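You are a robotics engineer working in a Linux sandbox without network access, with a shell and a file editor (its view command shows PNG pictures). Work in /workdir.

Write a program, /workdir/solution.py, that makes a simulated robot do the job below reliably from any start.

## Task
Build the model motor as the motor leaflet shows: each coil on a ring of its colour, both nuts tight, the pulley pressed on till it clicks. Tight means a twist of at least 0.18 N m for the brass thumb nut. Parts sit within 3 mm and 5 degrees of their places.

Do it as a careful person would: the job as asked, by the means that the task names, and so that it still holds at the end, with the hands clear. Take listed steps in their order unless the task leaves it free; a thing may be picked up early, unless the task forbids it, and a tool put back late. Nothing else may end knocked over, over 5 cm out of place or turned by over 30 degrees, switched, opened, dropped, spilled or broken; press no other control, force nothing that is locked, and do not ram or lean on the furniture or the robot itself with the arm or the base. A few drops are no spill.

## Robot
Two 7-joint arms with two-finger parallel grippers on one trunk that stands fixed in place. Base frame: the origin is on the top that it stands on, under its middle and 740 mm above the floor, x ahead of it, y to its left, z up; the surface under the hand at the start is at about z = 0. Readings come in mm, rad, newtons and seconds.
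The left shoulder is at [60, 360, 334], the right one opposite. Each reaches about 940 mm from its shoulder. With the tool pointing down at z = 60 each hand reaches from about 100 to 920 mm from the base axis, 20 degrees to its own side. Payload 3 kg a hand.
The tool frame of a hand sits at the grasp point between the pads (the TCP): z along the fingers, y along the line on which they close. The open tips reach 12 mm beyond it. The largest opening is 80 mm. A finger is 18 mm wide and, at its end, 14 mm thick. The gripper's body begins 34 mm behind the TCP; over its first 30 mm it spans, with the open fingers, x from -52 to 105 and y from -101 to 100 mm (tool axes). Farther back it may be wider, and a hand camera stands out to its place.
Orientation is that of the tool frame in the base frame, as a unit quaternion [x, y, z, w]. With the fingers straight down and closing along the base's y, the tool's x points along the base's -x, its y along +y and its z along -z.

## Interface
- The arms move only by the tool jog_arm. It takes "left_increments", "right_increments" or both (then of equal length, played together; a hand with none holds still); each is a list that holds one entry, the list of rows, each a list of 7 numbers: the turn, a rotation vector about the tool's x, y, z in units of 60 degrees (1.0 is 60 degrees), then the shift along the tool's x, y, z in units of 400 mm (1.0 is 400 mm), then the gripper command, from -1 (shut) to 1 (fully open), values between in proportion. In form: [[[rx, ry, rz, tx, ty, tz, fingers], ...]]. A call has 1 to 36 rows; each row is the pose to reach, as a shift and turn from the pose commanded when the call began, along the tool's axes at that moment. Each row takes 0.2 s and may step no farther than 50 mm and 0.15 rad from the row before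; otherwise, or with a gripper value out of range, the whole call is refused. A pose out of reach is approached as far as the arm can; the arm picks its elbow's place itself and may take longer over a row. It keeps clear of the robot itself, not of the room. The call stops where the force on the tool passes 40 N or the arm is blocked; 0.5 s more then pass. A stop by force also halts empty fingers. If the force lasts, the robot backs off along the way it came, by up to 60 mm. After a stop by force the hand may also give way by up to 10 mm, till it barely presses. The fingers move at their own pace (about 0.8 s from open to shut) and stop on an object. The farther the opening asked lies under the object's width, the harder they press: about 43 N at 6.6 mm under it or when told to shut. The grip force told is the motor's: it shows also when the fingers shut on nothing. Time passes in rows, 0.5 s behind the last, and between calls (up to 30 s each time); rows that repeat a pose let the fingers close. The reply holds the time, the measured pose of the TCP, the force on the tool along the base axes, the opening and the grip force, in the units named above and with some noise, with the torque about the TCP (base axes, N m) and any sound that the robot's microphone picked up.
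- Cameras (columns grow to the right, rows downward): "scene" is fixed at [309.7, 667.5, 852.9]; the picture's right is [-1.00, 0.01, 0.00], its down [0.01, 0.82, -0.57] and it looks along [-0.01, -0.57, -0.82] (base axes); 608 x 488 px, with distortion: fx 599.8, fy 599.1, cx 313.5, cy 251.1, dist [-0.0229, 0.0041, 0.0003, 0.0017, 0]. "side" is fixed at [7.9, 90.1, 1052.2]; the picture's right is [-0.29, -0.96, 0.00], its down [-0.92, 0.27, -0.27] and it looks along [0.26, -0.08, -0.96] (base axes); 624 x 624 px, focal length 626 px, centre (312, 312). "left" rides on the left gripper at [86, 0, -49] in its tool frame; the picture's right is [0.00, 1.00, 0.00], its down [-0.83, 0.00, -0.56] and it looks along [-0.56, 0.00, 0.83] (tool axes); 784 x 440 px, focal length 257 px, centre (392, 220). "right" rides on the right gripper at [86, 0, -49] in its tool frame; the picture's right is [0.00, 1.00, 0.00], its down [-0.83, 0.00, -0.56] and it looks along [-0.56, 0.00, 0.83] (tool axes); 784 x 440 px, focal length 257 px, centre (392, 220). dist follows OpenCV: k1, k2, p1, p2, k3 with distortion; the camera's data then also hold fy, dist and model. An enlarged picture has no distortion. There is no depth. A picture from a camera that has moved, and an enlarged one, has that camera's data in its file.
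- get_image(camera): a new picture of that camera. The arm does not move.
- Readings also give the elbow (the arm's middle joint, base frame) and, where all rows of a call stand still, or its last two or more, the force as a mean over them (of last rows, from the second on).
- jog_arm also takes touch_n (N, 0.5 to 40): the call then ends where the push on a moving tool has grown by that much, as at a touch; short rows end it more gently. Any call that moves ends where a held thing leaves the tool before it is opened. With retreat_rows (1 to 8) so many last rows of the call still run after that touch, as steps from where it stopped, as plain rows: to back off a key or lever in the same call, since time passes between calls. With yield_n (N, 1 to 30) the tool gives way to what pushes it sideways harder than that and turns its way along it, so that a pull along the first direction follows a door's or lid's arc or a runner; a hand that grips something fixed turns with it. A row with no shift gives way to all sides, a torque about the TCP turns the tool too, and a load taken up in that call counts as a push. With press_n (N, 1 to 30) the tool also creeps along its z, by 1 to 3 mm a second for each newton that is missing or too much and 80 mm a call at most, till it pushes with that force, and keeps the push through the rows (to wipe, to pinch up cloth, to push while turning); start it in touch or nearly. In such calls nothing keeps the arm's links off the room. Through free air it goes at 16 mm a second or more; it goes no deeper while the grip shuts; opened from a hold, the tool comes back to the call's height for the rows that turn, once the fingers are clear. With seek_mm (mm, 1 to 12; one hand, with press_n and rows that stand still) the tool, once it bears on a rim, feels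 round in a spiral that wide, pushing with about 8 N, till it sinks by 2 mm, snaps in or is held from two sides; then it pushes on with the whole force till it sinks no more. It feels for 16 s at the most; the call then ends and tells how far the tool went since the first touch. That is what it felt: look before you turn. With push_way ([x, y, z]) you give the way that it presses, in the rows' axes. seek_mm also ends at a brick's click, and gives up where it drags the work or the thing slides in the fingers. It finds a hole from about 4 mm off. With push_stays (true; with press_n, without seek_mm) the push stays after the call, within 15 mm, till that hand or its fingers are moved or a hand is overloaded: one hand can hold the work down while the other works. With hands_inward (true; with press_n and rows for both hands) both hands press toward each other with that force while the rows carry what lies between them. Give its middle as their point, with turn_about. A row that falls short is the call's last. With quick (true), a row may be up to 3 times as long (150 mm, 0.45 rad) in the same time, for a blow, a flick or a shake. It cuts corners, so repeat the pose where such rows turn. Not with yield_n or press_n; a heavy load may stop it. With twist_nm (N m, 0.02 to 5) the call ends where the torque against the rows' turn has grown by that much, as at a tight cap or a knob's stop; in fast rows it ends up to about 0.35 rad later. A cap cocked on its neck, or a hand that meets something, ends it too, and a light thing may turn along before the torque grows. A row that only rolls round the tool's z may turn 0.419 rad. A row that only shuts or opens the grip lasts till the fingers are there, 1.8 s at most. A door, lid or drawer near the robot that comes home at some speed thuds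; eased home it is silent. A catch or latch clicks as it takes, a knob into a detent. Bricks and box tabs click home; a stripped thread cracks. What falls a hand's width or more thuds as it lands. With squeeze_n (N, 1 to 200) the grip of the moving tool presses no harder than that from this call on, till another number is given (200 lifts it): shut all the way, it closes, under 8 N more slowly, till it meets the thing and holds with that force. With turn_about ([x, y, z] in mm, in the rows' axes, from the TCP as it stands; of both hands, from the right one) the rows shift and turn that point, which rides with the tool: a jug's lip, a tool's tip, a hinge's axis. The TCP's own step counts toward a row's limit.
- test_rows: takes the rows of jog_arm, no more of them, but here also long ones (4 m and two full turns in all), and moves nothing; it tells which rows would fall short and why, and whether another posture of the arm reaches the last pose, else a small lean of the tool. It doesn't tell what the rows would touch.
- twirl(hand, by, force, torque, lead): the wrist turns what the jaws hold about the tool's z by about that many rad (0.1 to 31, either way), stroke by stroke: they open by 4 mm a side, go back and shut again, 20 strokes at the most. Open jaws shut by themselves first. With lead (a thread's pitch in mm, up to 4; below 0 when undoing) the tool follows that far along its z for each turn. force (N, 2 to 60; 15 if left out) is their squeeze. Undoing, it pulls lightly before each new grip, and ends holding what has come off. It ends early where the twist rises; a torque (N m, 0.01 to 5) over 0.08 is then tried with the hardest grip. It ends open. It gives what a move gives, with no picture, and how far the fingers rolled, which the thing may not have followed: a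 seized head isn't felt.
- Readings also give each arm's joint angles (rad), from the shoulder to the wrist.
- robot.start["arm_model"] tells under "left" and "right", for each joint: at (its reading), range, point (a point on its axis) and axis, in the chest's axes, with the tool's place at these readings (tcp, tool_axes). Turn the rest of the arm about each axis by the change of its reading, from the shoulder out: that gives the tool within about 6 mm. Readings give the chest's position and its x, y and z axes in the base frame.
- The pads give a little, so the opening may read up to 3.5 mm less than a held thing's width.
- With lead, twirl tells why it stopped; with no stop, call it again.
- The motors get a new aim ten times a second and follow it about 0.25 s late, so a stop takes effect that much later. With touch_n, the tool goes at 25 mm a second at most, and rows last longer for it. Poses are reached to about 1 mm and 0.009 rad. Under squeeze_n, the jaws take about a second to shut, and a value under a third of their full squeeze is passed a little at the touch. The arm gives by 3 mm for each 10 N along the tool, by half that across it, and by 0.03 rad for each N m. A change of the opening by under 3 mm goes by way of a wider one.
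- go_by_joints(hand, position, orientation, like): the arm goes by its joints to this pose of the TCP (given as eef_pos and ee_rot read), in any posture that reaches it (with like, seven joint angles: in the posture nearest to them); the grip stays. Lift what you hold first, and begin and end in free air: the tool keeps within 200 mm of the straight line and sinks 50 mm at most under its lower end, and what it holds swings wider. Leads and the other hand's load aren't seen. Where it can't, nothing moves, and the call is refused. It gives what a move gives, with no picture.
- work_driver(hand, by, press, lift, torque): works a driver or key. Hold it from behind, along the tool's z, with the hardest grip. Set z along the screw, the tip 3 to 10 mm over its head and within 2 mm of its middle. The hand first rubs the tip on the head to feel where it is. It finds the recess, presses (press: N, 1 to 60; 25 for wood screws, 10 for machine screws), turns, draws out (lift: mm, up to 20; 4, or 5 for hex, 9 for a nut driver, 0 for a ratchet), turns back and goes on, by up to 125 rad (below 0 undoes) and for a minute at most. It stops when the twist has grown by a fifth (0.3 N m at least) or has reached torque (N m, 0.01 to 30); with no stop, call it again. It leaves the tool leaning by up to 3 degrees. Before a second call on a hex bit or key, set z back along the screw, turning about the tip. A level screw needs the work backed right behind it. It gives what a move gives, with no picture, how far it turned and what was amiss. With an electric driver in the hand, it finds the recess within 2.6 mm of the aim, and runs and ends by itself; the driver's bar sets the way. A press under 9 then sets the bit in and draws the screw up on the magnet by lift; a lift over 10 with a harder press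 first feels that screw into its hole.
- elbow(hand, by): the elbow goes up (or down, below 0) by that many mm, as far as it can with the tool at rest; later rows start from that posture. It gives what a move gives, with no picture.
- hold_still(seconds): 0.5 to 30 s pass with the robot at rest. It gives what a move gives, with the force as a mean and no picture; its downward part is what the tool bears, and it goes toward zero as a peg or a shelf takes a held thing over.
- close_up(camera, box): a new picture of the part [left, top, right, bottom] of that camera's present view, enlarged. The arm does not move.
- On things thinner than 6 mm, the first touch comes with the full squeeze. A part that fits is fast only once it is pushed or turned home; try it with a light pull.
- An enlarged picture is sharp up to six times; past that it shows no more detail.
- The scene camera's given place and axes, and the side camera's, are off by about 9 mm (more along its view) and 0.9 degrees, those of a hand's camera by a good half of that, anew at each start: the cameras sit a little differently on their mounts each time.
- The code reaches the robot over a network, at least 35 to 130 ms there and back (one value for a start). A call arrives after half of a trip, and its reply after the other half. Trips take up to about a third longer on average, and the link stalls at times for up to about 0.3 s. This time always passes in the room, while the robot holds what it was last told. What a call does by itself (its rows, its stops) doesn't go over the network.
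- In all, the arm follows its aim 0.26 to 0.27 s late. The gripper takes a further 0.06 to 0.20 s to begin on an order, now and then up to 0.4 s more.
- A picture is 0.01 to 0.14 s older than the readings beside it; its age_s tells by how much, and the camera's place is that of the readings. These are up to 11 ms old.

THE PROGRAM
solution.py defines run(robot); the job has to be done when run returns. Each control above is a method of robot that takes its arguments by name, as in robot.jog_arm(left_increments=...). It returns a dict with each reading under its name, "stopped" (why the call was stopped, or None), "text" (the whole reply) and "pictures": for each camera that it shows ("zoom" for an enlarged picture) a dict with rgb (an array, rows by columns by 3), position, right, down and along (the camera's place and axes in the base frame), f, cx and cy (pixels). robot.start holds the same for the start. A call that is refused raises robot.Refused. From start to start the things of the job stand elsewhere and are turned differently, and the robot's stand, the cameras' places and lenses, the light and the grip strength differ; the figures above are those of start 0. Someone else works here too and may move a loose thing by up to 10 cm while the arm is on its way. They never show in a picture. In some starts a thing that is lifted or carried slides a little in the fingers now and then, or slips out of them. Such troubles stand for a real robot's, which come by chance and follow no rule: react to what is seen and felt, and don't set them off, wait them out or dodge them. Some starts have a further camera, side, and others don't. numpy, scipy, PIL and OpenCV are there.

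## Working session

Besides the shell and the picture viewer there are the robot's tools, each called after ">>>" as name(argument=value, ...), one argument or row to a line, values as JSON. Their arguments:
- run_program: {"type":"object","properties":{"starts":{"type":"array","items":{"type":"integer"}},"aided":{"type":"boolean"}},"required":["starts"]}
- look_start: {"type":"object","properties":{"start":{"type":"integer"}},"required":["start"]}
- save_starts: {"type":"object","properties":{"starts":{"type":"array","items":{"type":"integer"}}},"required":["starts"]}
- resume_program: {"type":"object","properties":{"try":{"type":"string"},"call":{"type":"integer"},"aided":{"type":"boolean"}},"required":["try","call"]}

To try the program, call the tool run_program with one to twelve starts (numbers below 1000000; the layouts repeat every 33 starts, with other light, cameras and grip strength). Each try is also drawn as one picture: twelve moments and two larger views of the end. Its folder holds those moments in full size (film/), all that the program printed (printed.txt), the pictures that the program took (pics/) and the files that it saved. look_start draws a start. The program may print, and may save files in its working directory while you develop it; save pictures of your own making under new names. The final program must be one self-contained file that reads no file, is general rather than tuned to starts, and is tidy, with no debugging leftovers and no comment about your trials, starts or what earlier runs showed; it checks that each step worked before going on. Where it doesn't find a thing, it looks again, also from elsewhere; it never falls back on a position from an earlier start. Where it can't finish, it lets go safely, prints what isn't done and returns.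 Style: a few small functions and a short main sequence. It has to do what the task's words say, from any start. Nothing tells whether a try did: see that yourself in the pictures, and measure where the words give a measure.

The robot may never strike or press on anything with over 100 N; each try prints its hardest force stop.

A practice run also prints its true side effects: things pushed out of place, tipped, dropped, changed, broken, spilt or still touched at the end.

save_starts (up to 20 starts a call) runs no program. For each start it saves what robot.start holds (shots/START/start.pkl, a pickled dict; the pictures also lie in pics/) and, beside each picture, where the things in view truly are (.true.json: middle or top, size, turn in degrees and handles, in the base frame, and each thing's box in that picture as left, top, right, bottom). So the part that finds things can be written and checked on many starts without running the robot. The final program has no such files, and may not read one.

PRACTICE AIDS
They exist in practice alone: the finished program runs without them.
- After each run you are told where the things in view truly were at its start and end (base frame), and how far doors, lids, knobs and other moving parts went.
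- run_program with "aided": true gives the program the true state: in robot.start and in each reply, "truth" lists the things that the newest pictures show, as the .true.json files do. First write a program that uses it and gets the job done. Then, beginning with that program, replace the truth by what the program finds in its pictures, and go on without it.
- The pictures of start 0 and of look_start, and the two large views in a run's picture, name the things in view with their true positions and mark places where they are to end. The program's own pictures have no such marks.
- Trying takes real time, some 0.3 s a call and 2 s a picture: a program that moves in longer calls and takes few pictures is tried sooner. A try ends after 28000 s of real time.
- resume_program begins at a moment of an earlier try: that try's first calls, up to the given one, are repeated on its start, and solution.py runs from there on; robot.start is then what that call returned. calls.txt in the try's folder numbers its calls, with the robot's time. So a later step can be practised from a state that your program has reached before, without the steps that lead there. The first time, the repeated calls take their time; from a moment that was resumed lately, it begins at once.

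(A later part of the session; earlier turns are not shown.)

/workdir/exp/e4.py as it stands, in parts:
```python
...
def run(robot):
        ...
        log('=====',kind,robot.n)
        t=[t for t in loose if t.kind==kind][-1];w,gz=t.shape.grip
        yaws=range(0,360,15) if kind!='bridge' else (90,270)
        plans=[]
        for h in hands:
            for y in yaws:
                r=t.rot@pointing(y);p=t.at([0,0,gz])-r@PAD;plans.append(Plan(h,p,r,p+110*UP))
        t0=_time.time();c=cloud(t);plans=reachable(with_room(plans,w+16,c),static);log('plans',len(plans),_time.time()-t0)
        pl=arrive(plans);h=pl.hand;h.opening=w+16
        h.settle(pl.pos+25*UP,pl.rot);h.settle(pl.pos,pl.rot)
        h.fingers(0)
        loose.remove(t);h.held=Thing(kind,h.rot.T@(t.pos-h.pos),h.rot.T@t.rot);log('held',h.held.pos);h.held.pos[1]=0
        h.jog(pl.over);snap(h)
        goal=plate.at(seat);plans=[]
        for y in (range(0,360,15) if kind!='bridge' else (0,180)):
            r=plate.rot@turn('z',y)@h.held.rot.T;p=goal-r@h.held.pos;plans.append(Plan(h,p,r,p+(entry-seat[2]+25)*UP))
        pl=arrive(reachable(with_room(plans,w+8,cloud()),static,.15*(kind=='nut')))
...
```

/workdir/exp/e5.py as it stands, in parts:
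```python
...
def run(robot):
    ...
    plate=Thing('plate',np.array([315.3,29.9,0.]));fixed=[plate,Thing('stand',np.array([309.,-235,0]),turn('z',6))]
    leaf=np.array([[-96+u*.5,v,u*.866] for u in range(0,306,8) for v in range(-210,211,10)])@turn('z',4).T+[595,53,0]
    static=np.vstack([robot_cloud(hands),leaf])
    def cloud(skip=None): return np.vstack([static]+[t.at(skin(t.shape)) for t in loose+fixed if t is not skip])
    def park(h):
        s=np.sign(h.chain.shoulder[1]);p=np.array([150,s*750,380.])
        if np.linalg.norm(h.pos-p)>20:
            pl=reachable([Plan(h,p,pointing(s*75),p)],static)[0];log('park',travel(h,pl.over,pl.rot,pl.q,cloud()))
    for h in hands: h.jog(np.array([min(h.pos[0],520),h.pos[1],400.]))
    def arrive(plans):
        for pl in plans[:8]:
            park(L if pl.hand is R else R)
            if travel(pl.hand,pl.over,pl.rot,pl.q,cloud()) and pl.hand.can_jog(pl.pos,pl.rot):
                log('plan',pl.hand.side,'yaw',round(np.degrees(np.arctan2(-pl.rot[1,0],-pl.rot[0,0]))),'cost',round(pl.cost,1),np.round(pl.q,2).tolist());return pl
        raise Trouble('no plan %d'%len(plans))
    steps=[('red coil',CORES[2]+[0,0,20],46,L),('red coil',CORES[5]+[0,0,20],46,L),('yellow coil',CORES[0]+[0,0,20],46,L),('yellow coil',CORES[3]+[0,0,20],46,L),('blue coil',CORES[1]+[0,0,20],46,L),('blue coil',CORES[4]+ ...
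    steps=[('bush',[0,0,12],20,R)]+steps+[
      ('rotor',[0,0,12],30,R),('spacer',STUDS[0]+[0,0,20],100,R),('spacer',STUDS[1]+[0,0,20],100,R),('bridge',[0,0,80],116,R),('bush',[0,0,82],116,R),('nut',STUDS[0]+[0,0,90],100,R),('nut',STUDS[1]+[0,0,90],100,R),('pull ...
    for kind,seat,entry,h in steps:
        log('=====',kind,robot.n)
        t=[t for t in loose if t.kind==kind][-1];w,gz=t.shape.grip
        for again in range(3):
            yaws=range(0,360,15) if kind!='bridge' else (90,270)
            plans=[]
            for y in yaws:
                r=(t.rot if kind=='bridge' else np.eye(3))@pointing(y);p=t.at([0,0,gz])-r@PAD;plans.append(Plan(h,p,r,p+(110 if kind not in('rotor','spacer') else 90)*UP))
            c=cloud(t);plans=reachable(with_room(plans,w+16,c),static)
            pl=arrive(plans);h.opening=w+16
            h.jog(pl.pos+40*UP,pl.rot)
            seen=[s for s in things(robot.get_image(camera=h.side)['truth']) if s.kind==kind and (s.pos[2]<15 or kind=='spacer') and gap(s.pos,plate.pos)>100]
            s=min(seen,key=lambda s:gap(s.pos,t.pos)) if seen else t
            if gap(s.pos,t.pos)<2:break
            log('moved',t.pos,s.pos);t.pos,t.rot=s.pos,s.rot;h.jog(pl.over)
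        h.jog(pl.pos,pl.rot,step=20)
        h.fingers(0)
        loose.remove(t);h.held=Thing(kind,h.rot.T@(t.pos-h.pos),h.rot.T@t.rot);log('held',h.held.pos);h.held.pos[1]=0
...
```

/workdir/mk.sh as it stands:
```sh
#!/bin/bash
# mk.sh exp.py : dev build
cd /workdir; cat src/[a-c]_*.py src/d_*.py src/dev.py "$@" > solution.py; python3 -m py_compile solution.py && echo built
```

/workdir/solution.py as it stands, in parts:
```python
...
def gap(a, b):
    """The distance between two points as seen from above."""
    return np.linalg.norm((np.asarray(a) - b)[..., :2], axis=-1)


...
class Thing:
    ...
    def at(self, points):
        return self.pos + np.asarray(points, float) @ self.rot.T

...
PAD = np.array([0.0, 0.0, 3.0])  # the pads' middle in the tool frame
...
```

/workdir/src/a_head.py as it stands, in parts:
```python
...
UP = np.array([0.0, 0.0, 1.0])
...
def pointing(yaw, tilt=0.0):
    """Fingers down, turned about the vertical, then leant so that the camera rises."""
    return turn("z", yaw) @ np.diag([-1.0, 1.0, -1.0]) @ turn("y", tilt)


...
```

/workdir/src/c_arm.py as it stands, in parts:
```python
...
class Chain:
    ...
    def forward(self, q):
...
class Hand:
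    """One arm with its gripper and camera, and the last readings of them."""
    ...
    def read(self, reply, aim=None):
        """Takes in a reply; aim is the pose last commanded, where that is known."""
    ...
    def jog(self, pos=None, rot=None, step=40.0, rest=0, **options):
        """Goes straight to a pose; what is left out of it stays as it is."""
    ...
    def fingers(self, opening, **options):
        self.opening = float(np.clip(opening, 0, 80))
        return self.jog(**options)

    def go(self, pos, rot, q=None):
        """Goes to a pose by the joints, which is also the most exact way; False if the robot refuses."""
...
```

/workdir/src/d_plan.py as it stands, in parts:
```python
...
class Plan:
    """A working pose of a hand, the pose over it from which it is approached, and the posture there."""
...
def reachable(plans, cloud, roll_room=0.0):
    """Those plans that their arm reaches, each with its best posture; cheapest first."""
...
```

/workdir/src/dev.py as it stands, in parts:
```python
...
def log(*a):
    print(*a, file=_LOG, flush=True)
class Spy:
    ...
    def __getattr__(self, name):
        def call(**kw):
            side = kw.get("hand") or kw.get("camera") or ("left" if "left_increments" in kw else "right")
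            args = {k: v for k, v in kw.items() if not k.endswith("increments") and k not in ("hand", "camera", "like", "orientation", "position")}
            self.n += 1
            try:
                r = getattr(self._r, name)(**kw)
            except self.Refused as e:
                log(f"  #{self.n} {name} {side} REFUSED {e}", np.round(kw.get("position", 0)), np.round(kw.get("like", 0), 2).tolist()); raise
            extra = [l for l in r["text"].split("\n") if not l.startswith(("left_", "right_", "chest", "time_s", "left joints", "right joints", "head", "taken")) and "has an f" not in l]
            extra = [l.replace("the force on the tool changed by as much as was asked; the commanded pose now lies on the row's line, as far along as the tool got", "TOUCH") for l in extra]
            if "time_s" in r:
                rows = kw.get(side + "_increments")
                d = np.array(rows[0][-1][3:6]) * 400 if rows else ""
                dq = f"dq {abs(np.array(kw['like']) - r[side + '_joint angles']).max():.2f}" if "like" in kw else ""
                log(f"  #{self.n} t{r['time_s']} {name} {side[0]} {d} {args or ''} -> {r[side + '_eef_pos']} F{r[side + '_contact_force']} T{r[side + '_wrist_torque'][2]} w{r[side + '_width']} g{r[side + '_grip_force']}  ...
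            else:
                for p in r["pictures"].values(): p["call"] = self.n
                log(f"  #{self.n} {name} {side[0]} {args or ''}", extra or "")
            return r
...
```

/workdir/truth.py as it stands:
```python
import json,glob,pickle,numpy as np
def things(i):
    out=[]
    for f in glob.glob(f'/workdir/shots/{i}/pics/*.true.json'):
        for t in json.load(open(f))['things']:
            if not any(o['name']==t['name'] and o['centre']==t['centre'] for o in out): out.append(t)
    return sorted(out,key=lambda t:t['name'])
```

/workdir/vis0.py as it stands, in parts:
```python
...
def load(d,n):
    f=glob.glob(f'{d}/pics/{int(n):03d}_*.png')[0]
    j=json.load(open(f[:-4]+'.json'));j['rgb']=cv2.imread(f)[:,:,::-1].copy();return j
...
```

```bash
cd /workdir; cat > dv.py <<'E'
"""offline access to the sources"""
import glob,pickle,json,sys,time
import numpy as np
np.set_printoptions(suppress=True,precision=2,linewidth=200)
for _f in sorted(glob.glob('/workdir/src/[a-z]_*.py')):
    exec(compile(open(_f).read(),_f,'exec'),globals())
class Fake:
    def __init__(s,i): s.start=pickle.load(open(f'/workdir/shots/{i}/start.pkl','rb'))
def fake_hands(i=0):
    r=Fake(i);return [Hand(r,s) for s in('left','right')]
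E
python3 - <<'E'
from dv import *
L,R=fake_hands()
a=np.array([-0.86, 0.24, 1.64, 2.71, 2.63, -0.51, -0.33])
for b in ([0.85,0.04,0.05,2.8,-0.01,0.29,-0.11],[0.92, -0.59, -0.02, 2.41, -0.01, 1.32, -1.94]):
    q=np.linspace(a,b,9);p,r,j,_=L.chain.forward(q)
    print(np.c_[p,np.degrees(np.arccos(-r[:,2,2])),j[:,3],j[:,5]].round())
for q in ([2.18, -1.06, -1.45, 2.94, -1.34, 1.09, 0.65],[0.13, -0.71, 1.29, 2.97, 1.11, 0.77, -0.68]):
    p,r,j,_=R.chain.forward(np.array([q]));print(p,j[0].round())
from truth import things
for i in range(33):
    T=things(i);d=[]
    for t in T:
        if t['name'] in('motor leaflet',):continue
        c=np.array(t['centre'][:2]);dl,dr=np.linalg.norm(c-[60,360]),np.linalg.norm(c-[60,-360])
        if min(dl,dr)<300 and max(dl,dr)>760 or min(dl,dr)>700: d.append(f"{t['name'].split()[-1]}({c[0]:.0f},{c[1]:.0f}) {dl:.0f}/{dr:.0f}")
    print(i,len(T),[t['centre'][:2] for t in T if 'base' in t['name']],d)
E
```

```text
[[258. 221. 134.   0. 168. 359. 642. 287. 137. 341.]
 [307. 220. 118.   8. 171. 342. 640. 279. 135. 324.]
 [348. 201. 111.  14. 170. 325. 639. 272. 134. 312.]
 [373. 168. 108.  17. 166. 311. 639. 265. 134. 303.]
 [380. 130. 108.  18. 159. 299. 639. 259. 134. 297.]
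 [370.  95. 107.  17. 149. 290. 640. 254. 134. 296.]
 [348.  71. 105.  13. 139. 286. 642. 249. 135. 297.]
 [320.  60. 102.   8. 128. 284. 644. 244. 135. 300.]
 [294.  63.  98.   1. 119. 286. 646. 239. 135. 304.]]
[[258. 221. 134.   0. 168. 359. 642. 287. 137. 341.]
 [341. 187. 128.  15. 152. 327. 645. 292. 125. 338.]
 [400. 127. 152.  27. 126. 304. 649. 295. 113. 350.]
 [421.  57. 195.  34.  94. 295. 652. 296. 101. 377.]
 [404.  -3. 247.  36.  59. 300. 655. 291.  91. 417.]
 [364. -34. 297.  32.  27. 320. 656. 279.  86. 468.]
 [322. -29. 342.  24.   3. 353. 656. 263.  90. 523.]
 [296.   8. 383.  13.  -8. 397. 651. 247. 108. 579.]
 [293.  68. 421.   0.  -4. 446. 642. 239. 138. 628.]]
[[191.75 -98.19 131.24]] [[  60. -360.  334.]
 [  60. -360.  334.]
 [ 218. -586.  488.]
 [ 282. -535.  497.]
 [ 226. -181.  338.]
 [ 226. -181.  338.]
 [ 192.  -99.  231.]]
[[193.   -99.66 131.94]] [[  60. -360.  334.]
 [  60. -360.  334.]
 [-144. -387.  574.]
 [-137. -306.  588.]
 [ 110. -131.  339.]
 [ 110. -131.  339.]
 [ 193.  -99.  232.]]
0 16 [] ['pulley(251,396) 194/780']
1 16 [] ['lever(884,-47) 919/881']
2 16 [] ['dial(853,170) 815/954', 'tube(300,-415) 811/246']
3 16 [] ['pulley(278,461) 240/849', 'nut(243,403) 188/785', 'coil(296,386) 237/782']
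4 16 [] ['nut(276,398) 219/788', 'nut(218,461) 188/836']
5 16 [] ['nut(230,382) 171/761']
6 16 [] ['coil(343,391) 285/803']
7 16 [] ['tube(279,-420) 810/227']
8 16 [] []
9 16 [] ['bush(221,-456) 832/187']
10 16 [] ['pulley(224,432) 179/809']
11 16 [] ['bush(197,-400) 772/143']
12 16 [] ['bush(215,-400) 776/160', 'tube(273,-417) 806/220']
13 16 [] ['dial(853,170) 815/954']
14 16 [] ['tube(287,-473) 863/254']
15 16 [] ['tube(310,-418) 817/257']
16 16 [] ['bush(183,-465) 834/162', 'tube(260,-459) 843/223']
17 16 [] ['bush(161,-475) 841/153', 'rotor(327,-433) 837/277', 'tube(234,-479) 857/211']
18 16 [] ['tube(278,-485) 873/251']
19 16 [] ['coil(284,450) 241/840', 'coil(82,502) 144/862', 'coil(218,458) 186/833']
20 16 [] ['coil(203,409) 151/782']
21 16 [] ['tube(200,-575) 945/257']
22 16 [] ['rotor(40,-625) 985/266', 'coil(135,-517) 880/174']
23 16 [] ['tube(298,-422) 817/246']
24 16 [] []
25 16 [] ['tube(294,-412) 807/240']
26 16 [] ['rotor(359,-374) 793/299']
27 16 [] ['bush(288,-445) 837/243']
28 16 [] ['bush(183,-407) 777/132']
29 16 [] ['button(797,145) 768/893']
30 16 [] ['coil(288,405) 232/798', 'nut(292,457) 251/849', 'coil(174,436) 137/804']
31 16 [] ['lever(884,-47) 919/881']
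32 16 [] ['bush(217,-426) 802/170']
```

```bash
cd /workdir; cat > exp/e6.py <<'E'
def run(robot):
    a0=robot.start
    robot=Spy(robot)
    L,R=hands=[Hand(robot,s) for s in('left','right')]
    L.opening=0
    log(np.round(L.q,2).tolist())
    L.go(L.pos+5*UP,L.rot)
    a=L.q.copy();b=np.array([0.85,0.04,0.05,2.8,-0.01,0.29,-0.11])
    for t in (.9,.75,.5,.25):
        q=a+(b-a)*t;p,r,_,_=L.chain.forward(q[None])
        if L.go(p[0]+20*UP,r[0],q):log('ok',t,np.round(L.q,2).tolist());break
    for t in (.5,.75,1):
        q=a+(b-a)*t;p,r,_,_=L.chain.forward(q[None])
        if L.go(p[0]+40*UP,r[0],q):log('ok',t,np.round(L.q,2).tolist())
E
./mk.sh exp/e6.py
```

```text
built
```

>>> resume_program(
  try="009_start0",
  call=78,
)

```text
refused: call: 1 to 59 in that try
```

```bash
cd /workdir; tail -5 runs/009_start0/calls.txt; sed -i 's/            except self.Refused as e:/            except self.Refused as e:\n                self.n -= 1/' src/dev.py; ./mk.sh exp/e6.py
```

```text
55 71.9 s get_image
56 73.1 s jog_arm
57 74.8 s jog_arm
58 76.8 s jog_arm
59 76.8 s close_up
built
```

>>> resume_program(
  try="009_start0",
  call=58,
)

```text
start 0: the program ran to its end; ended at 79 s after 8 calls; force stops 0; side effects: mm coil is still touched; picture: runs/010_start0/film.png
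truly, at the start (base frame, mm): red coil middle [493.0, 323.0, 12.0], turned -106.0 degrees; yellow coil middle [172.0, 171.0, 12.0], turned -48.0 degrees; blue coil middle [297.0, 331.0, 12.0], turned 114.0 degrees; red coil middle [259.0, 221.0, 12.0], turned -152.0 degrees; yellow coil middle [462.0, 393.0, 12.0], turned -53.0 degrees; blue coil middle [237.0, 322.0, 12.0], turned -76.0 degrees; spacer tube middle [251.0, -303.0, 50.0], turned -84.0 degrees; spacer tube middle [354.0, -155.0, 50.0], turned -84.0 degrees; bronze bush middle [460.0, -228.0, 9.0], turned 97.0 degrees; magnet rotor middle [342.0, -253.0, 56.0], turned -84.0 degrees; bearing bridge middle [435.0, 255.0, 5.0], turned -90.0 degrees; bronze bush middle [192.0, -99.0, 9.0], turned 90.0 degrees; brass thumb nut middle [197.0, 35.0, 8.0], turned -42.0 degrees; brass thumb nut middle [436.0, 1.0, 8.0], turned -90.0 degrees; belt pulley middle [251.0, 396.0, 8.0], turned 7.0 degrees; motor leaflet middle [595.0, 53.0, 133.0], turned -86.0 degrees
truly, at the end (base frame, mm): red coil middle [493.0, 323.0, 12.0], turned -106.0 degrees; yellow coil middle [172.0, 171.0, 12.0], turned -48.0 degrees; blue coil middle [297.0, 331.0, 12.0], turned 114.0 degrees; red coil middle [342.0, 188.0, 113.0], turned 164.0 degrees; yellow coil middle [462.0, 393.0, 12.0], turned -53.0 degrees; blue coil middle [237.0, 322.0, 12.0], turned -76.0 degrees; spacer tube middle [251.0, -303.0, 50.0], turned -84.0 degrees; spacer tube middle [354.0, -155.0, 50.0], turned -84.0 degrees; bronze bush middle [460.0, -228.0, 9.0], turned 97.0 degrees; magnet rotor middle [342.0, -253.0, 56.0], turned -84.0 degrees; bearing bridge middle [435.0, 255.0, 5.0], turned -90.0 degrees; bronze bush middle [315.0, 30.0,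 21.0], turned 60.0 degrees; brass thumb nut middle [197.0, 35.0, 8.0], turned -42.0 degrees; brass thumb nut middle [436.0, 1.0, 8.0], turned -90.0 degrees; belt pulley middle [251.0, 396.0, 8.0], turned 7.0 degrees; motor base middle [315.0, 30.0, 50.0], turned -90.0 degrees
```

```bash
cd /workdir; cut -c1-200 runs/010_start0/log.txt; python3 - <<'E'
from dv import *
L,R=fake_hands()
def show(H,a,b):
    q=np.linspace(a,b,9);p,r,j,_=H.chain.forward(q)
    print(np.degrees(np.arccos(-r[:,2,2])).round(),p[:,2].round())
show(R,[0.13,-0.71,1.29,2.97,1.11,0.77,-0.68],[0.98, 0.31, 0.01, 2.5, -0.01, 0.33, 0.47])
E
```

```text
[-0.86, 0.33, 1.69, 2.74, 2.47, -0.55, -0.14]
  #1 t77.0 go_by_joints l   -> [257.7, 221.2, 139.9] F[-0.7, -0.4, -1.1] T0.0 w29.2 g43.0 dq 0.04 
  #1 go_by_joints left REFUSED it found no way there; nothing moved [311.  60. 117.] [0.67, 0.07, 0.22, 2.79, 0.24, 0.2, -0.11]
  #1 go_by_joints left REFUSED it found no way there; nothing moved [339.  69. 116.] [0.41, 0.12, 0.47, 2.78, 0.61, 0.08, -0.12]
  #1 go_by_joints left REFUSED it found no way there; nothing moved [367. 122. 116.] [-0.03, 0.19, 0.89, 2.77, 1.23, -0.14, -0.13]
  #2 t78.5 go_by_joints l   -> [339.5, 189.2, 125.2] F[0.2, 0.3, -0.8] T-0.03 w28.7 g43.0 dq 0.22 
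ok 0.25 [-0.66, 0.29, 1.49, 2.7, 2.04, -0.42, -0.36]
  #2 go_by_joints left REFUSED it found no way there; nothing moved [367. 122. 136.] [-0.03, 0.19, 0.89, 2.77, 1.23, -0.14, -0.13]
  #2 go_by_joints left REFUSED it found no way there; nothing moved [339.  69. 136.] [0.41, 0.12, 0.47, 2.78, 0.61, 0.08, -0.12]
  #2 go_by_joints left REFUSED it found no way there; nothing moved [294.  63. 138.] [0.85, 0.04, 0.05, 2.8, -0.01, 0.29, -0.11]
[ 0.  4.  7.  9. 10. 10.  8.  5.  0.] [132. 153. 169. 178. 175. 162. 137. 104.  67.]
```

```bash
cd /workdir; cat > exp/e6.py <<'E'
def run(robot):
    robot=Spy(robot)
    L,R=hands=[Hand(robot,s) for s in('left','right')]
    L.opening=0
    a=L.q.copy();b=np.array([0.85,0.04,0.05,2.8,-0.01,0.29,-0.11])
    def tr(q,dz=0):
        p,r,_,_=L.chain.forward(np.array(q)[None]);ok=L.go(p[0]+dz*UP,r[0],np.array(q))
        if ok:log('ok',np.round(L.q,2).tolist())
        return ok
    def free(p,r):
        try:
            L.read(robot.go_by_joints(hand='left',position=list(map(float,p)),orientation=Rotation.from_matrix(r).as_quat().tolist()));log('ok',np.round(L.q,2).tolist())
        except robot.Refused: pass
    p0,r0=L.pos.copy(),L.rot.copy()
    free([294,68,140],pointing(60));L.go(p0,r0,a)
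    free([400,100,200],pointing(60));L.go(p0,r0,a)
    tr([0.4,0.1,0,2.2,0,0.9,0]);L.go(p0,r0,a)
    L.jog(p0-100*UP);L.fingers(50);L.jog(p0);log('empty')
    tr(b,40);L.go(p0,r0,a)
    tr([0.4,0.1,0,2.2,0,0.9,0])
    tr(b,40)
    tr(b)
E
./mk.sh exp/e6.py
```

```text
built
```

>>> resume_program(
  try="009_start0",
  call=58,
)

```text
start 0: the program ran to its end; ended at 98 s after 14 calls; force stops 0; side effects: none; picture: runs/011_start0/film.png
truly, at the start (base frame, mm): red coil middle [493.0, 323.0, 12.0], turned -106.0 degrees; yellow coil middle [172.0, 171.0, 12.0], turned -48.0 degrees; blue coil middle [297.0, 331.0, 12.0], turned 114.0 degrees; red coil middle [259.0, 221.0, 12.0], turned -152.0 degrees; yellow coil middle [462.0, 393.0, 12.0], turned -53.0 degrees; blue coil middle [237.0, 322.0, 12.0], turned -76.0 degrees; spacer tube middle [251.0, -303.0, 50.0], turned -84.0 degrees; spacer tube middle [354.0, -155.0, 50.0], turned -84.0 degrees; bronze bush middle [460.0, -228.0, 9.0], turned 97.0 degrees; magnet rotor middle [342.0, -253.0, 56.0], turned -84.0 degrees; bearing bridge middle [435.0, 255.0, 5.0], turned -90.0 degrees; bronze bush middle [192.0, -99.0, 9.0], turned 90.0 degrees; brass thumb nut middle [197.0, 35.0, 8.0], turned -42.0 degrees; brass thumb nut middle [436.0, 1.0, 8.0], turned -90.0 degrees; belt pulley middle [251.0, 396.0, 8.0], turned 7.0 degrees; motor leaflet middle [595.0, 53.0, 133.0], turned -86.0 degrees
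truly, at the end (base frame, mm): red coil middle [493.0, 323.0, 12.0], turned -106.0 degrees; yellow coil middle [172.0, 171.0, 12.0], turned -48.0 degrees; blue coil middle [297.0, 331.0, 12.0], turned 114.0 degrees; red coil middle [258.0, 221.0, 12.0], turned -152.0 degrees; yellow coil middle [462.0, 393.0, 12.0], turned -53.0 degrees; blue coil middle [237.0, 322.0, 12.0], turned -76.0 degrees; spacer tube middle [251.0, -303.0, 50.0], turned -84.0 degrees; spacer tube middle [354.0, -155.0, 50.0], turned -84.0 degrees; bronze bush middle [460.0, -228.0, 9.0], turned 97.0 degrees; magnet rotor middle [342.0, -253.0, 56.0], turned -84.0 degrees; bearing bridge middle [435.0, 255.0, 5.0], turned -90.0 degrees; bronze bush middle [315.0, 30.0, 21.0], turned 60.0 degrees; brass thumb nut middle [197.0, 35.0, 8.0], turned -42.0 degrees; brass thumb nut middle [436.0, 1.0, 8.0], turned -90.0 degrees; belt pulley middle [251.0, 396.0, 8.0], turned 7.0 degrees; motor base middle [315.0, 30.0, 50.0], turned -90.0 degrees
```

```bash
cd /workdir; cut -c1-200 runs/011_start0/log.txt
```

```text
  #0 go_by_joints left REFUSED it found no way there; nothing moved [294.  68. 140.] 0
  #1 t77.1 go_by_joints l   -> [257.8, 220.8, 134.6] F[0.1, 0.4, 0.0] T-0.02 w29.2 g43.2 dq 0.03 
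  #1 go_by_joints left REFUSED it found no way there; nothing moved [400. 100. 200.] 0
  #2 t77.9 go_by_joints l   -> [257.8, 220.9, 134.6] F[-0.6, 0.6, 0.8] T0.0 w29.2 g43.5 dq 0.03 
  #2 go_by_joints left REFUSED it found no way there; nothing moved [549. 153. 234.] [0.4, 0.1, 0.0, 2.2, 0.0, 0.9, 0.0]
  #3 t78.8 go_by_joints l   -> [257.8, 220.9, 134.6] F[-0.4, -0.8, -0.5] T-0.01 w29.2 g43.1 dq 0.03 
  #4 t80.2 jog_arm l [  0.6   0.  100. ]  -> [257.7, 220.6, 34.7] F[-0.1, 0.7, -0.8] T0.0 w29.2 g43.3  
  #5 t81.3 jog_arm l [0. 0. 0.]  -> [257.7, 220.6, 34.8] F[0.2, -0.4, 0.3] T0.02 w50.1 g0.0  
  #6 t82.8 jog_arm l [  -0.6    0.  -100. ]  -> [256.8, 223.5, 134.3] F[-0.5, -0.2, -0.4] T0.02 w50.1 g0.1  
empty
  #7 t87.0 go_by_joints l   -> [294.2, 62.7, 138.4] F[-1.1, 0.7, -0.6] T-0.03 w50.1 g0.1 dq 0.14 
ok [0.84, -0.1, 0.07, 2.8, 0.03, 0.43, -0.14]
  #8 t91.0 go_by_joints l   -> [257.7, 220.9, 134.1] F[-0.7, -0.1, 0.0] T0.01 w50.1 g0.0 dq 0.05 
  #9 t95.1 go_by_joints l   -> [548.5, 153.6, 233.9] F[0.4, 0.4, -0.7] T0.0 w50.1 g0.0 dq 0.07 
ok [0.33, 0.1, 0.07, 2.2, -0.01, 0.9, 0.01]
  #10 t97.0 go_by_joints l   -> [294.2, 63.0, 138.2] F[0.2, -0.7, 0.6] T0.0 w50.1 g0.1 dq 0.14 
ok [0.84, -0.1, 0.06, 2.8, 0.0, 0.43, -0.12]
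  #11 t98.0 go_by_joints l   -> [294.5, 63.2, 98.0] F[0.0, -0.3, 0.7] T-0.03 w50.1 g0.1 dq 0.02 
ok [0.83, 0.04, 0.07, 2.8, -0.02, 0.29, -0.09]
```

```bash
cd /workdir; cat > exp/e6.py <<'E'
def run(robot):
    robot=Spy(robot)
    L,R=hands=[Hand(robot,s) for s in('left','right')]
    L.opening=50
    def to(p,r,q=None):
        p=np.array(p,float)
        pl=reachable([Plan(L,p,r,p)],np.zeros((1,3)))
        if not pl: log('no ik');return
        q=pl[0].q if q is None else np.array(q)
        _,rr,_,_=L.chain.forward(np.linspace(L.q,q,20));t=np.degrees(np.arccos(-rr[:,2,2]))
        ok=L.go(p,r,q);log('OK' if ok else 'NO','tilt',t[[0,5,10,15,19]].round(),q.round(2).tolist())
    to([493,323,130],pointing(0));L.jog(np.array([493,323,22.]));L.fingers(0);L.jog(np.array([493,323,200.]))
    for t in (10,20,40,80,-30):
        to([493,323,200],pointing(0,t));to([493,323,200],pointing(0))
    to([258,221,134],pointing(90),[-0.86, 0.24, 1.64, 2.71, 2.63, -0.51, -0.33]);to([493,323,200],pointing(0))
    to([400,200,200],pointing(0),[-0.6,0.3,1.2,2.5,0.6,0.5,0]);to([493,323,200],pointing(0))
    L.jog(np.array([493,323,22.]));L.fingers(50);L.jog(np.array([493,323,130.]))
    r=pointing(0,30);to([493,323,130],r);L.jog(np.array([493,323,20.]));L.fingers(0);L.jog(np.array([493,323,200.]))
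    to([350,100,200],pointing(-60,30));to([350,100,200],pointing(60,30));to([350,100,200],pointing(160,30));to([493,323,200],pointing(0))
E
./mk.sh exp/e6.py
```

```text
built
```

>>> resume_program(
  try="011_start0",
  call=67,
)

```text
start 0: the program ran to its end; ended at 140 s after 29 calls; force stops 0; side effects: mm coil is still touched; picture: runs/012_start0/film.png
truly, at the start (base frame, mm): red coil middle [493.0, 323.0, 12.0], turned -106.0 degrees; yellow coil middle [172.0, 171.0, 12.0], turned -48.0 degrees; blue coil middle [297.0, 331.0, 12.0], turned 114.0 degrees; red coil middle [259.0, 221.0, 12.0], turned -152.0 degrees; yellow coil middle [462.0, 393.0, 12.0], turned -53.0 degrees; blue coil middle [237.0, 322.0, 12.0], turned -76.0 degrees; spacer tube middle [251.0, -303.0, 50.0], turned -84.0 degrees; spacer tube middle [354.0, -155.0, 50.0], turned -84.0 degrees; bronze bush middle [460.0, -228.0, 9.0], turned 97.0 degrees; magnet rotor middle [342.0, -253.0, 56.0], turned -84.0 degrees; bearing bridge middle [435.0, 255.0, 5.0], turned -90.0 degrees; bronze bush middle [192.0, -99.0, 9.0], turned 90.0 degrees; brass thumb nut middle [197.0, 35.0, 8.0], turned -42.0 degrees; brass thumb nut middle [436.0, 1.0, 8.0], turned -90.0 degrees; belt pulley middle [251.0, 396.0, 8.0], turned 7.0 degrees; motor leaflet middle [595.0, 53.0, 133.0], turned -86.0 degrees
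truly, at the end (base frame, mm): red coil middle [497.0, 323.0, 193.0], turned -104.0 degrees; yellow coil middle [172.0, 171.0, 12.0], turned -48.0 degrees; blue coil middle [297.0, 331.0, 12.0], turned 114.0 degrees; red coil middle [258.0, 223.0, 12.0], turned -150.0 degrees; yellow coil middle [462.0, 393.0, 12.0], turned -53.0 degrees; blue coil middle [237.0, 322.0, 12.0], turned -76.0 degrees; spacer tube middle [251.0, -303.0, 50.0], turned -84.0 degrees; spacer tube middle [354.0, -155.0, 50.0], turned -84.0 degrees; bronze bush middle [460.0, -228.0, 9.0], turned 97.0 degrees; magnet rotor middle [342.0, -253.0, 56.0], turned -84.0 degrees; bearing bridge middle [435.0, 255.0, 5.0], turned -90.0 degrees; bronze bush middle [315.0, 30.0, 21.0], turned 60.0 degrees; brass thumb nut middle [197.0, 35.0, 8.0], turned -42.0 degrees; brass thumb nut middle [436.0, 1.0, 8.0], turned -90.0 degrees; belt pulley middle [251.0, 396.0, 8.0], turned 7.0 degrees; plug-in link middle [370.0, 481.0, 30.0], turned 90.0 degrees
solution.py:427: RuntimeWarning: invalid value encountered in arccos
  _,rr,_,_=L.chain.forward(np.linspace(L.q,q,20));t=np.degrees(np.arccos(-rr[:,2,2]))
```

```bash
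cd /workdir; cut -c1-150 runs/012_start0/log.txt
```

```text
  #1 t96.1 go_by_joints l   -> [492.8, 323.6, 129.9] F[0.2, -0.5, -0.3] T-0.02 w50.2 g0.1 dq 0.12 
OK tilt [ 3.  3.  2.  1. nan] [0.08, 0.06, 0.0, 2.62, -0.0, 0.46, 0.09]
  #2 t97.3 jog_arm l [  0.   0. 108.]  -> [493.3, 322.2, 21.6] F[-1.5, 0.8, -0.5] T-0.01 w50.2 g0.1  
  #3 t98.4 jog_arm l [0. 0. 0.]  -> [492.9, 321.9, 21.4] F[-0.1, -0.6, 0.6] T0.04 w28.7 g42.9  
  #4 t100.0 jog_arm l [   0.    0. -178.]  -> [493.0, 323.3, 199.7] F[0.1, 0.3, -0.9] T0.01 w28.7 g42.8  
  #5 t101.1 go_by_joints l   -> [492.6, 322.9, 200.1] F[0.0, -0.2, -1.0] T-0.04 w28.7 g43.3 dq 0.13 
OK tilt [ 0.  3.  5.  8. 10.] [0.09, -0.04, -0.0, 2.47, 0.02, 0.89, 0.07]
  #6 t102.2 go_by_joints l   -> [492.6, 322.9, 200.2] F[-0.9, -0.8, 0.0] T-0.04 w28.7 g43.4 dq 0.00 
OK tilt [10.  7.  5.  2. nan] [0.1, -0.12, -0.01, 2.59, -0.0, 0.67, 0.09]
  #7 t103.6 go_by_joints l   -> [493.2, 323.4, 199.8] F[0.4, -0.2, -0.4] T0.01 w28.7 g42.8 dq 0.01 
OK tilt [ 0.  5. 11. 16. 20.] [0.08, 0.05, -0.0, 2.33, 0.03, 1.11, 0.06]
  #8 t105.0 go_by_joints l   -> [493.0, 323.2, 199.9] F[-0.6, 0.1, -0.2] T-0.02 w28.7 g43.2 dq 0.00 
OK tilt [20. 15.  9.  4. nan] [0.1, -0.12, -0.01, 2.59, -0.0, 0.67, 0.09]
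  #9 t106.9 go_by_joints l   -> [493.7, 322.5, 200.2] F[-0.5, -0.3, -0.4] T0.03 w28.7 g42.2 dq 0.01 
OK tilt [ 0. 11. 21. 32. 40.] [0.07, 0.27, -0.01, 2.06, 0.04, 1.52, 0.05]
  #10 t108.8 go_by_joints l   -> [492.4, 323.0, 200.2] F[0.7, 0.2, -0.1] T0.0 w28.7 g43.3 dq 0.01 
OK tilt [40. 29. 19.  8. nan] [0.1, -0.12, -0.01, 2.59, -0.0, 0.67, 0.09]
  #11 t111.8 go_by_joints l   -> [492.4, 323.3, 200.0] F[0.0, 0.4, -2.5] T0.0 w28.7 g43.4 dq 0.01 
OK tilt [ 0. 21. 42. 63. 80.] [0.03, 0.75, 0.03, 1.52, 0.06, 2.26, 0.06]
  #12 t114.7 go_by_joints l   -> [492.8, 322.9, 199.7] F[-0.3, 0.6, -0.5] T-0.02 w28.7 g43.3 dq 0.03 
OK tilt [80. 59. 38. 17. nan] [0.1, -0.12, -0.01, 2.59, -0.0, 0.67, 0.09]
  #13 t117.0 go_by_joints l   -> [493.2, 322.9, 199.9] F[0.5, -0.3, -0.6] T0.01 w28.7 g43.0 dq 0.08 
OK tilt [ 0. 10. 18. 25. 30.] [-0.38, -0.16, 0.34, 2.87, -0.64, -0.12, 0.61]
  #14 t119.4 go_by_joints l   -> [493.1, 323.0, 200.1] F[-0.9, 0.1, -1.0] T-0.03 w28.7 g42.6 dq 0.08 
OK tilt [30. 24. 16.  8. nan] [0.1, -0.12, -0.01, 2.59, -0.0, 0.67, 0.09]
  #14 go_by_joints left REFUSED it found no way there; nothing moved [258. 221. 134.] [-0.86, 0.24, 1.64, 2.71, 2.63, -0.51, -0.33]
NO tilt [ 0. 19. 26. 16.  0.] [-0.86, 0.24, 1.64, 2.71, 2.63, -0.51, -0.33]
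  #15 t120.2 go_by_joints l   -> [493.0, 323.0, 199.9] F[-0.3, 0.3, 0.3] T0.0 w28.7 g43.0 dq 0.08 
OK tilt [ 0.  0.  0.  0. nan] [0.1, -0.12, -0.01, 2.59, -0.0, 0.67, 0.09]
  #16 t121.9 go_by_joints l   -> [399.8, 200.0, 199.8] F[-0.1, -0.5, -0.3] T-0.01 w28.7 g42.7 dq 0.64 
OK tilt [ 0.  6. 14. 23. 32.] [-0.6, 0.3, 1.2, 2.5, 0.6, 0.5, 0.0]
  #17 t123.7 go_by_joints l   -> [493.5, 323.7, 199.8] F[0.2, 0.2, -0.7] T-0.02 w28.7 g42.4 dq 0.01 
OK tilt [ 0.  1.  2.  1. nan] [0.1, -0.12, -0.01, 2.59, -0.0, 0.67, 0.09]
  #18 t125.2 jog_arm l [  0.   0. 178.]  -> [491.2, 321.3, 23.0] F[0.3, -0.6, -1.3] T-0.01 w28.7 g42.8  
  #19 t126.2 jog_arm l [0. 0. 0.]  -> [491.1, 321.3, 23.0] F[0.4, -0.9, 0.4] T0.0 w49.6 g0.1  
  #20 t127.4 jog_arm l [   0.    0. -108.]  -> [490.2, 323.5, 130.2] F[1.2, 0.2, -0.1] T0.02 w49.6 g0.2  
  #21 t129.1 go_by_joints l   -> [492.8, 322.8, 129.7] F[0.1, -0.1, -0.2] T0.01 w49.6 g0.1 dq 0.01 
OK tilt [ 0.  8. 16. 24. 30.] [0.07, 0.28, -0.0, 2.22, 0.04, 1.16, 0.05]
  #22 t130.3 jog_arm l [-55.    0.   95.3]  -> [492.7, 322.2, 20.1] F[0.0, -0.5, 0.0] T0.0 w49.6 g0.0  
  #23 t131.4 jog_arm l [0. 0. 0.]  -> [492.4, 322.0, 20.1] F[-0.1, 0.2, 0.6] T0.03 w28.7 g43.5  
  #24 t133.0 jog_arm l [  90.     0.  -155.9]  -> [493.0, 324.6, 200.1] F[-1.1, 0.6, -1.5] T0.0 w28.7 g43.0  
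  #25 t134.9 go_by_joints l   -> [349.7, 100.3, 199.7] F[-1.0, 0.4, 1.1] T0.0 w28.7 g42.9 dq 0.11 
OK tilt [30. 30. 30. 30. 30.] [0.76, 0.03, 0.03, 2.37, -0.13, 1.26, -0.18]
  #26 t137.3 go_by_joints l   -> [350.1, 100.2, 200.4] F[0.7, 0.1, -1.5] T0.0 w28.7 g43.0 dq 0.02 
OK tilt [30. 24. 23. 26. 30.] [0.64, -0.22, -0.06, 2.72, 0.77, 0.77, 1.03]
  #26 go_by_joints left REFUSED it found no way there; nothing moved [350. 100. 200.] [0.36, -0.31, 0.23, 2.91, -1.16, 0.06, -1.75]
NO tilt [30.  8. 13. 26. 30.] [0.36, -0.31, 0.23, 2.91, -1.16, 0.06, -1.75]
  #27 t139.8 go_by_joints l   -> [492.8, 323.2, 200.4] F[-0.5, -0.3, -0.2] T0.02 w28.7 g43.6 dq 0.06 
OK tilt [30. 22. 14.  6. nan] [0.1, -0.12, -0.01, 2.59, -0.0, 0.67, 0.09]
```

```bash
cd /workdir
python3 - <<'E'
s=open('exp/e5.py').read()
s=s.replace("""            for y in yaws:
                r=(t.rot if kind=='bridge' else np.eye(3))@pointing(y);p=t.at([0,0,gz])-r@PAD;plans.append(Plan(h,p,r,p+(110 if kind not in('rotor','spacer') else 90)*UP))""",
"""            for h in hands:
              for y in yaws:
                r=(t.rot if kind=='bridge' else np.eye(3))@pointing(y);p=t.at([0,0,gz])-r@PAD;plans.append(Plan(h,p,r,p+(110 if kind not in('rotor','spacer') else 90)*UP,2.0*(h.pos[2]>350)+(30 if gap(p,h.chain.shoulder)<330 else 0)))""")
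s=s.replace("pl=arrive(plans);h.opening","pl=arrive(plans);h=pl.hand;h.opening")
open('exp/e5.py','w').write(s)
E
./mk.sh exp/e5.py
```

```text
built
```

>>> run_program(
  starts=[0],
  aided=true,
)

```text
start 0: the program crashed; ended at 141 s after 154 calls; force stops 0; side effects: none; picture: runs/013_start0/film.png
truly, at the start (base frame, mm): red coil middle [493.0, 323.0, 12.0], turned -106.0 degrees; yellow coil middle [172.0, 171.0, 12.0], turned -48.0 degrees; blue coil middle [297.0, 331.0, 12.0], turned 114.0 degrees; red coil middle [259.0, 221.0, 12.0], turned -152.0 degrees; yellow coil middle [462.0, 393.0, 12.0], turned -53.0 degrees; blue coil middle [237.0, 322.0, 12.0], turned -76.0 degrees; spacer tube middle [251.0, -303.0, 50.0], turned -84.0 degrees; spacer tube middle [354.0, -155.0, 50.0], turned -84.0 degrees; bronze bush middle [460.0, -228.0, 9.0], turned 97.0 degrees; magnet rotor middle [342.0, -253.0, 56.0], turned -84.0 degrees; bearing bridge middle [435.0, 255.0, 5.0], turned -90.0 degrees; bronze bush middle [192.0, -99.0, 9.0], turned 90.0 degrees; brass thumb nut middle [197.0, 35.0, 8.0], turned -42.0 degrees; brass thumb nut middle [436.0, 1.0, 8.0], turned -90.0 degrees; belt pulley middle [251.0, 396.0, 8.0], turned 7.0 degrees; motor leaflet middle [595.0, 53.0, 133.0], turned -86.0 degrees
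truly, at the end (base frame, mm): red coil middle [336.0, -7.0, 32.0], turned -151.0 degrees; yellow coil middle [270.0, 31.0, 32.0], turned -45.0 degrees; blue coil middle [297.0, 331.0, 12.0], turned 114.0 degrees; red coil middle [293.0, 69.0, 32.0], turned 150.0 degrees; yellow coil middle [359.0, 31.0, 32.0], turned 121.0 degrees; blue coil middle [237.0, 322.0, 12.0], turned -76.0 degrees; spacer tube middle [251.0, -303.0, 50.0], turned -84.0 degrees; spacer tube middle [354.0, -155.0, 50.0], turned -84.0 degrees; bronze bush middle [460.0, -228.0, 9.0], turned 97.0 degrees; magnet rotor middle [342.0, -253.0, 56.0], turned -84.0 degrees; bearing bridge middle [435.0, 255.0, 5.0], turned -90.0 degrees; bronze bush middle [315.0, 31.0, 21.0], turned 120.0 degrees; brass thumb nut middle [197.0, 35.0, 8.0], turned -42.0 degrees; brass thumb nut middle [436.0, 1.0, 8.0], turned -90.0 degrees; belt pulley middle [251.0, 396.0, 8.0], turned 7.0 degrees; rectifier board middle [315.0, 770.0, 16.0], turned -90.0 degrees
Traceback (most recent call last):
  File "solution.py", line 454, in run
    pl=arrive(plans);h=pl.hand;h.opening=w+16
  File "solution.py", line 440, in arrive
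    raise Trouble('no plan %d'%len(plans))
<run_path>.Trouble: no plan 40
```

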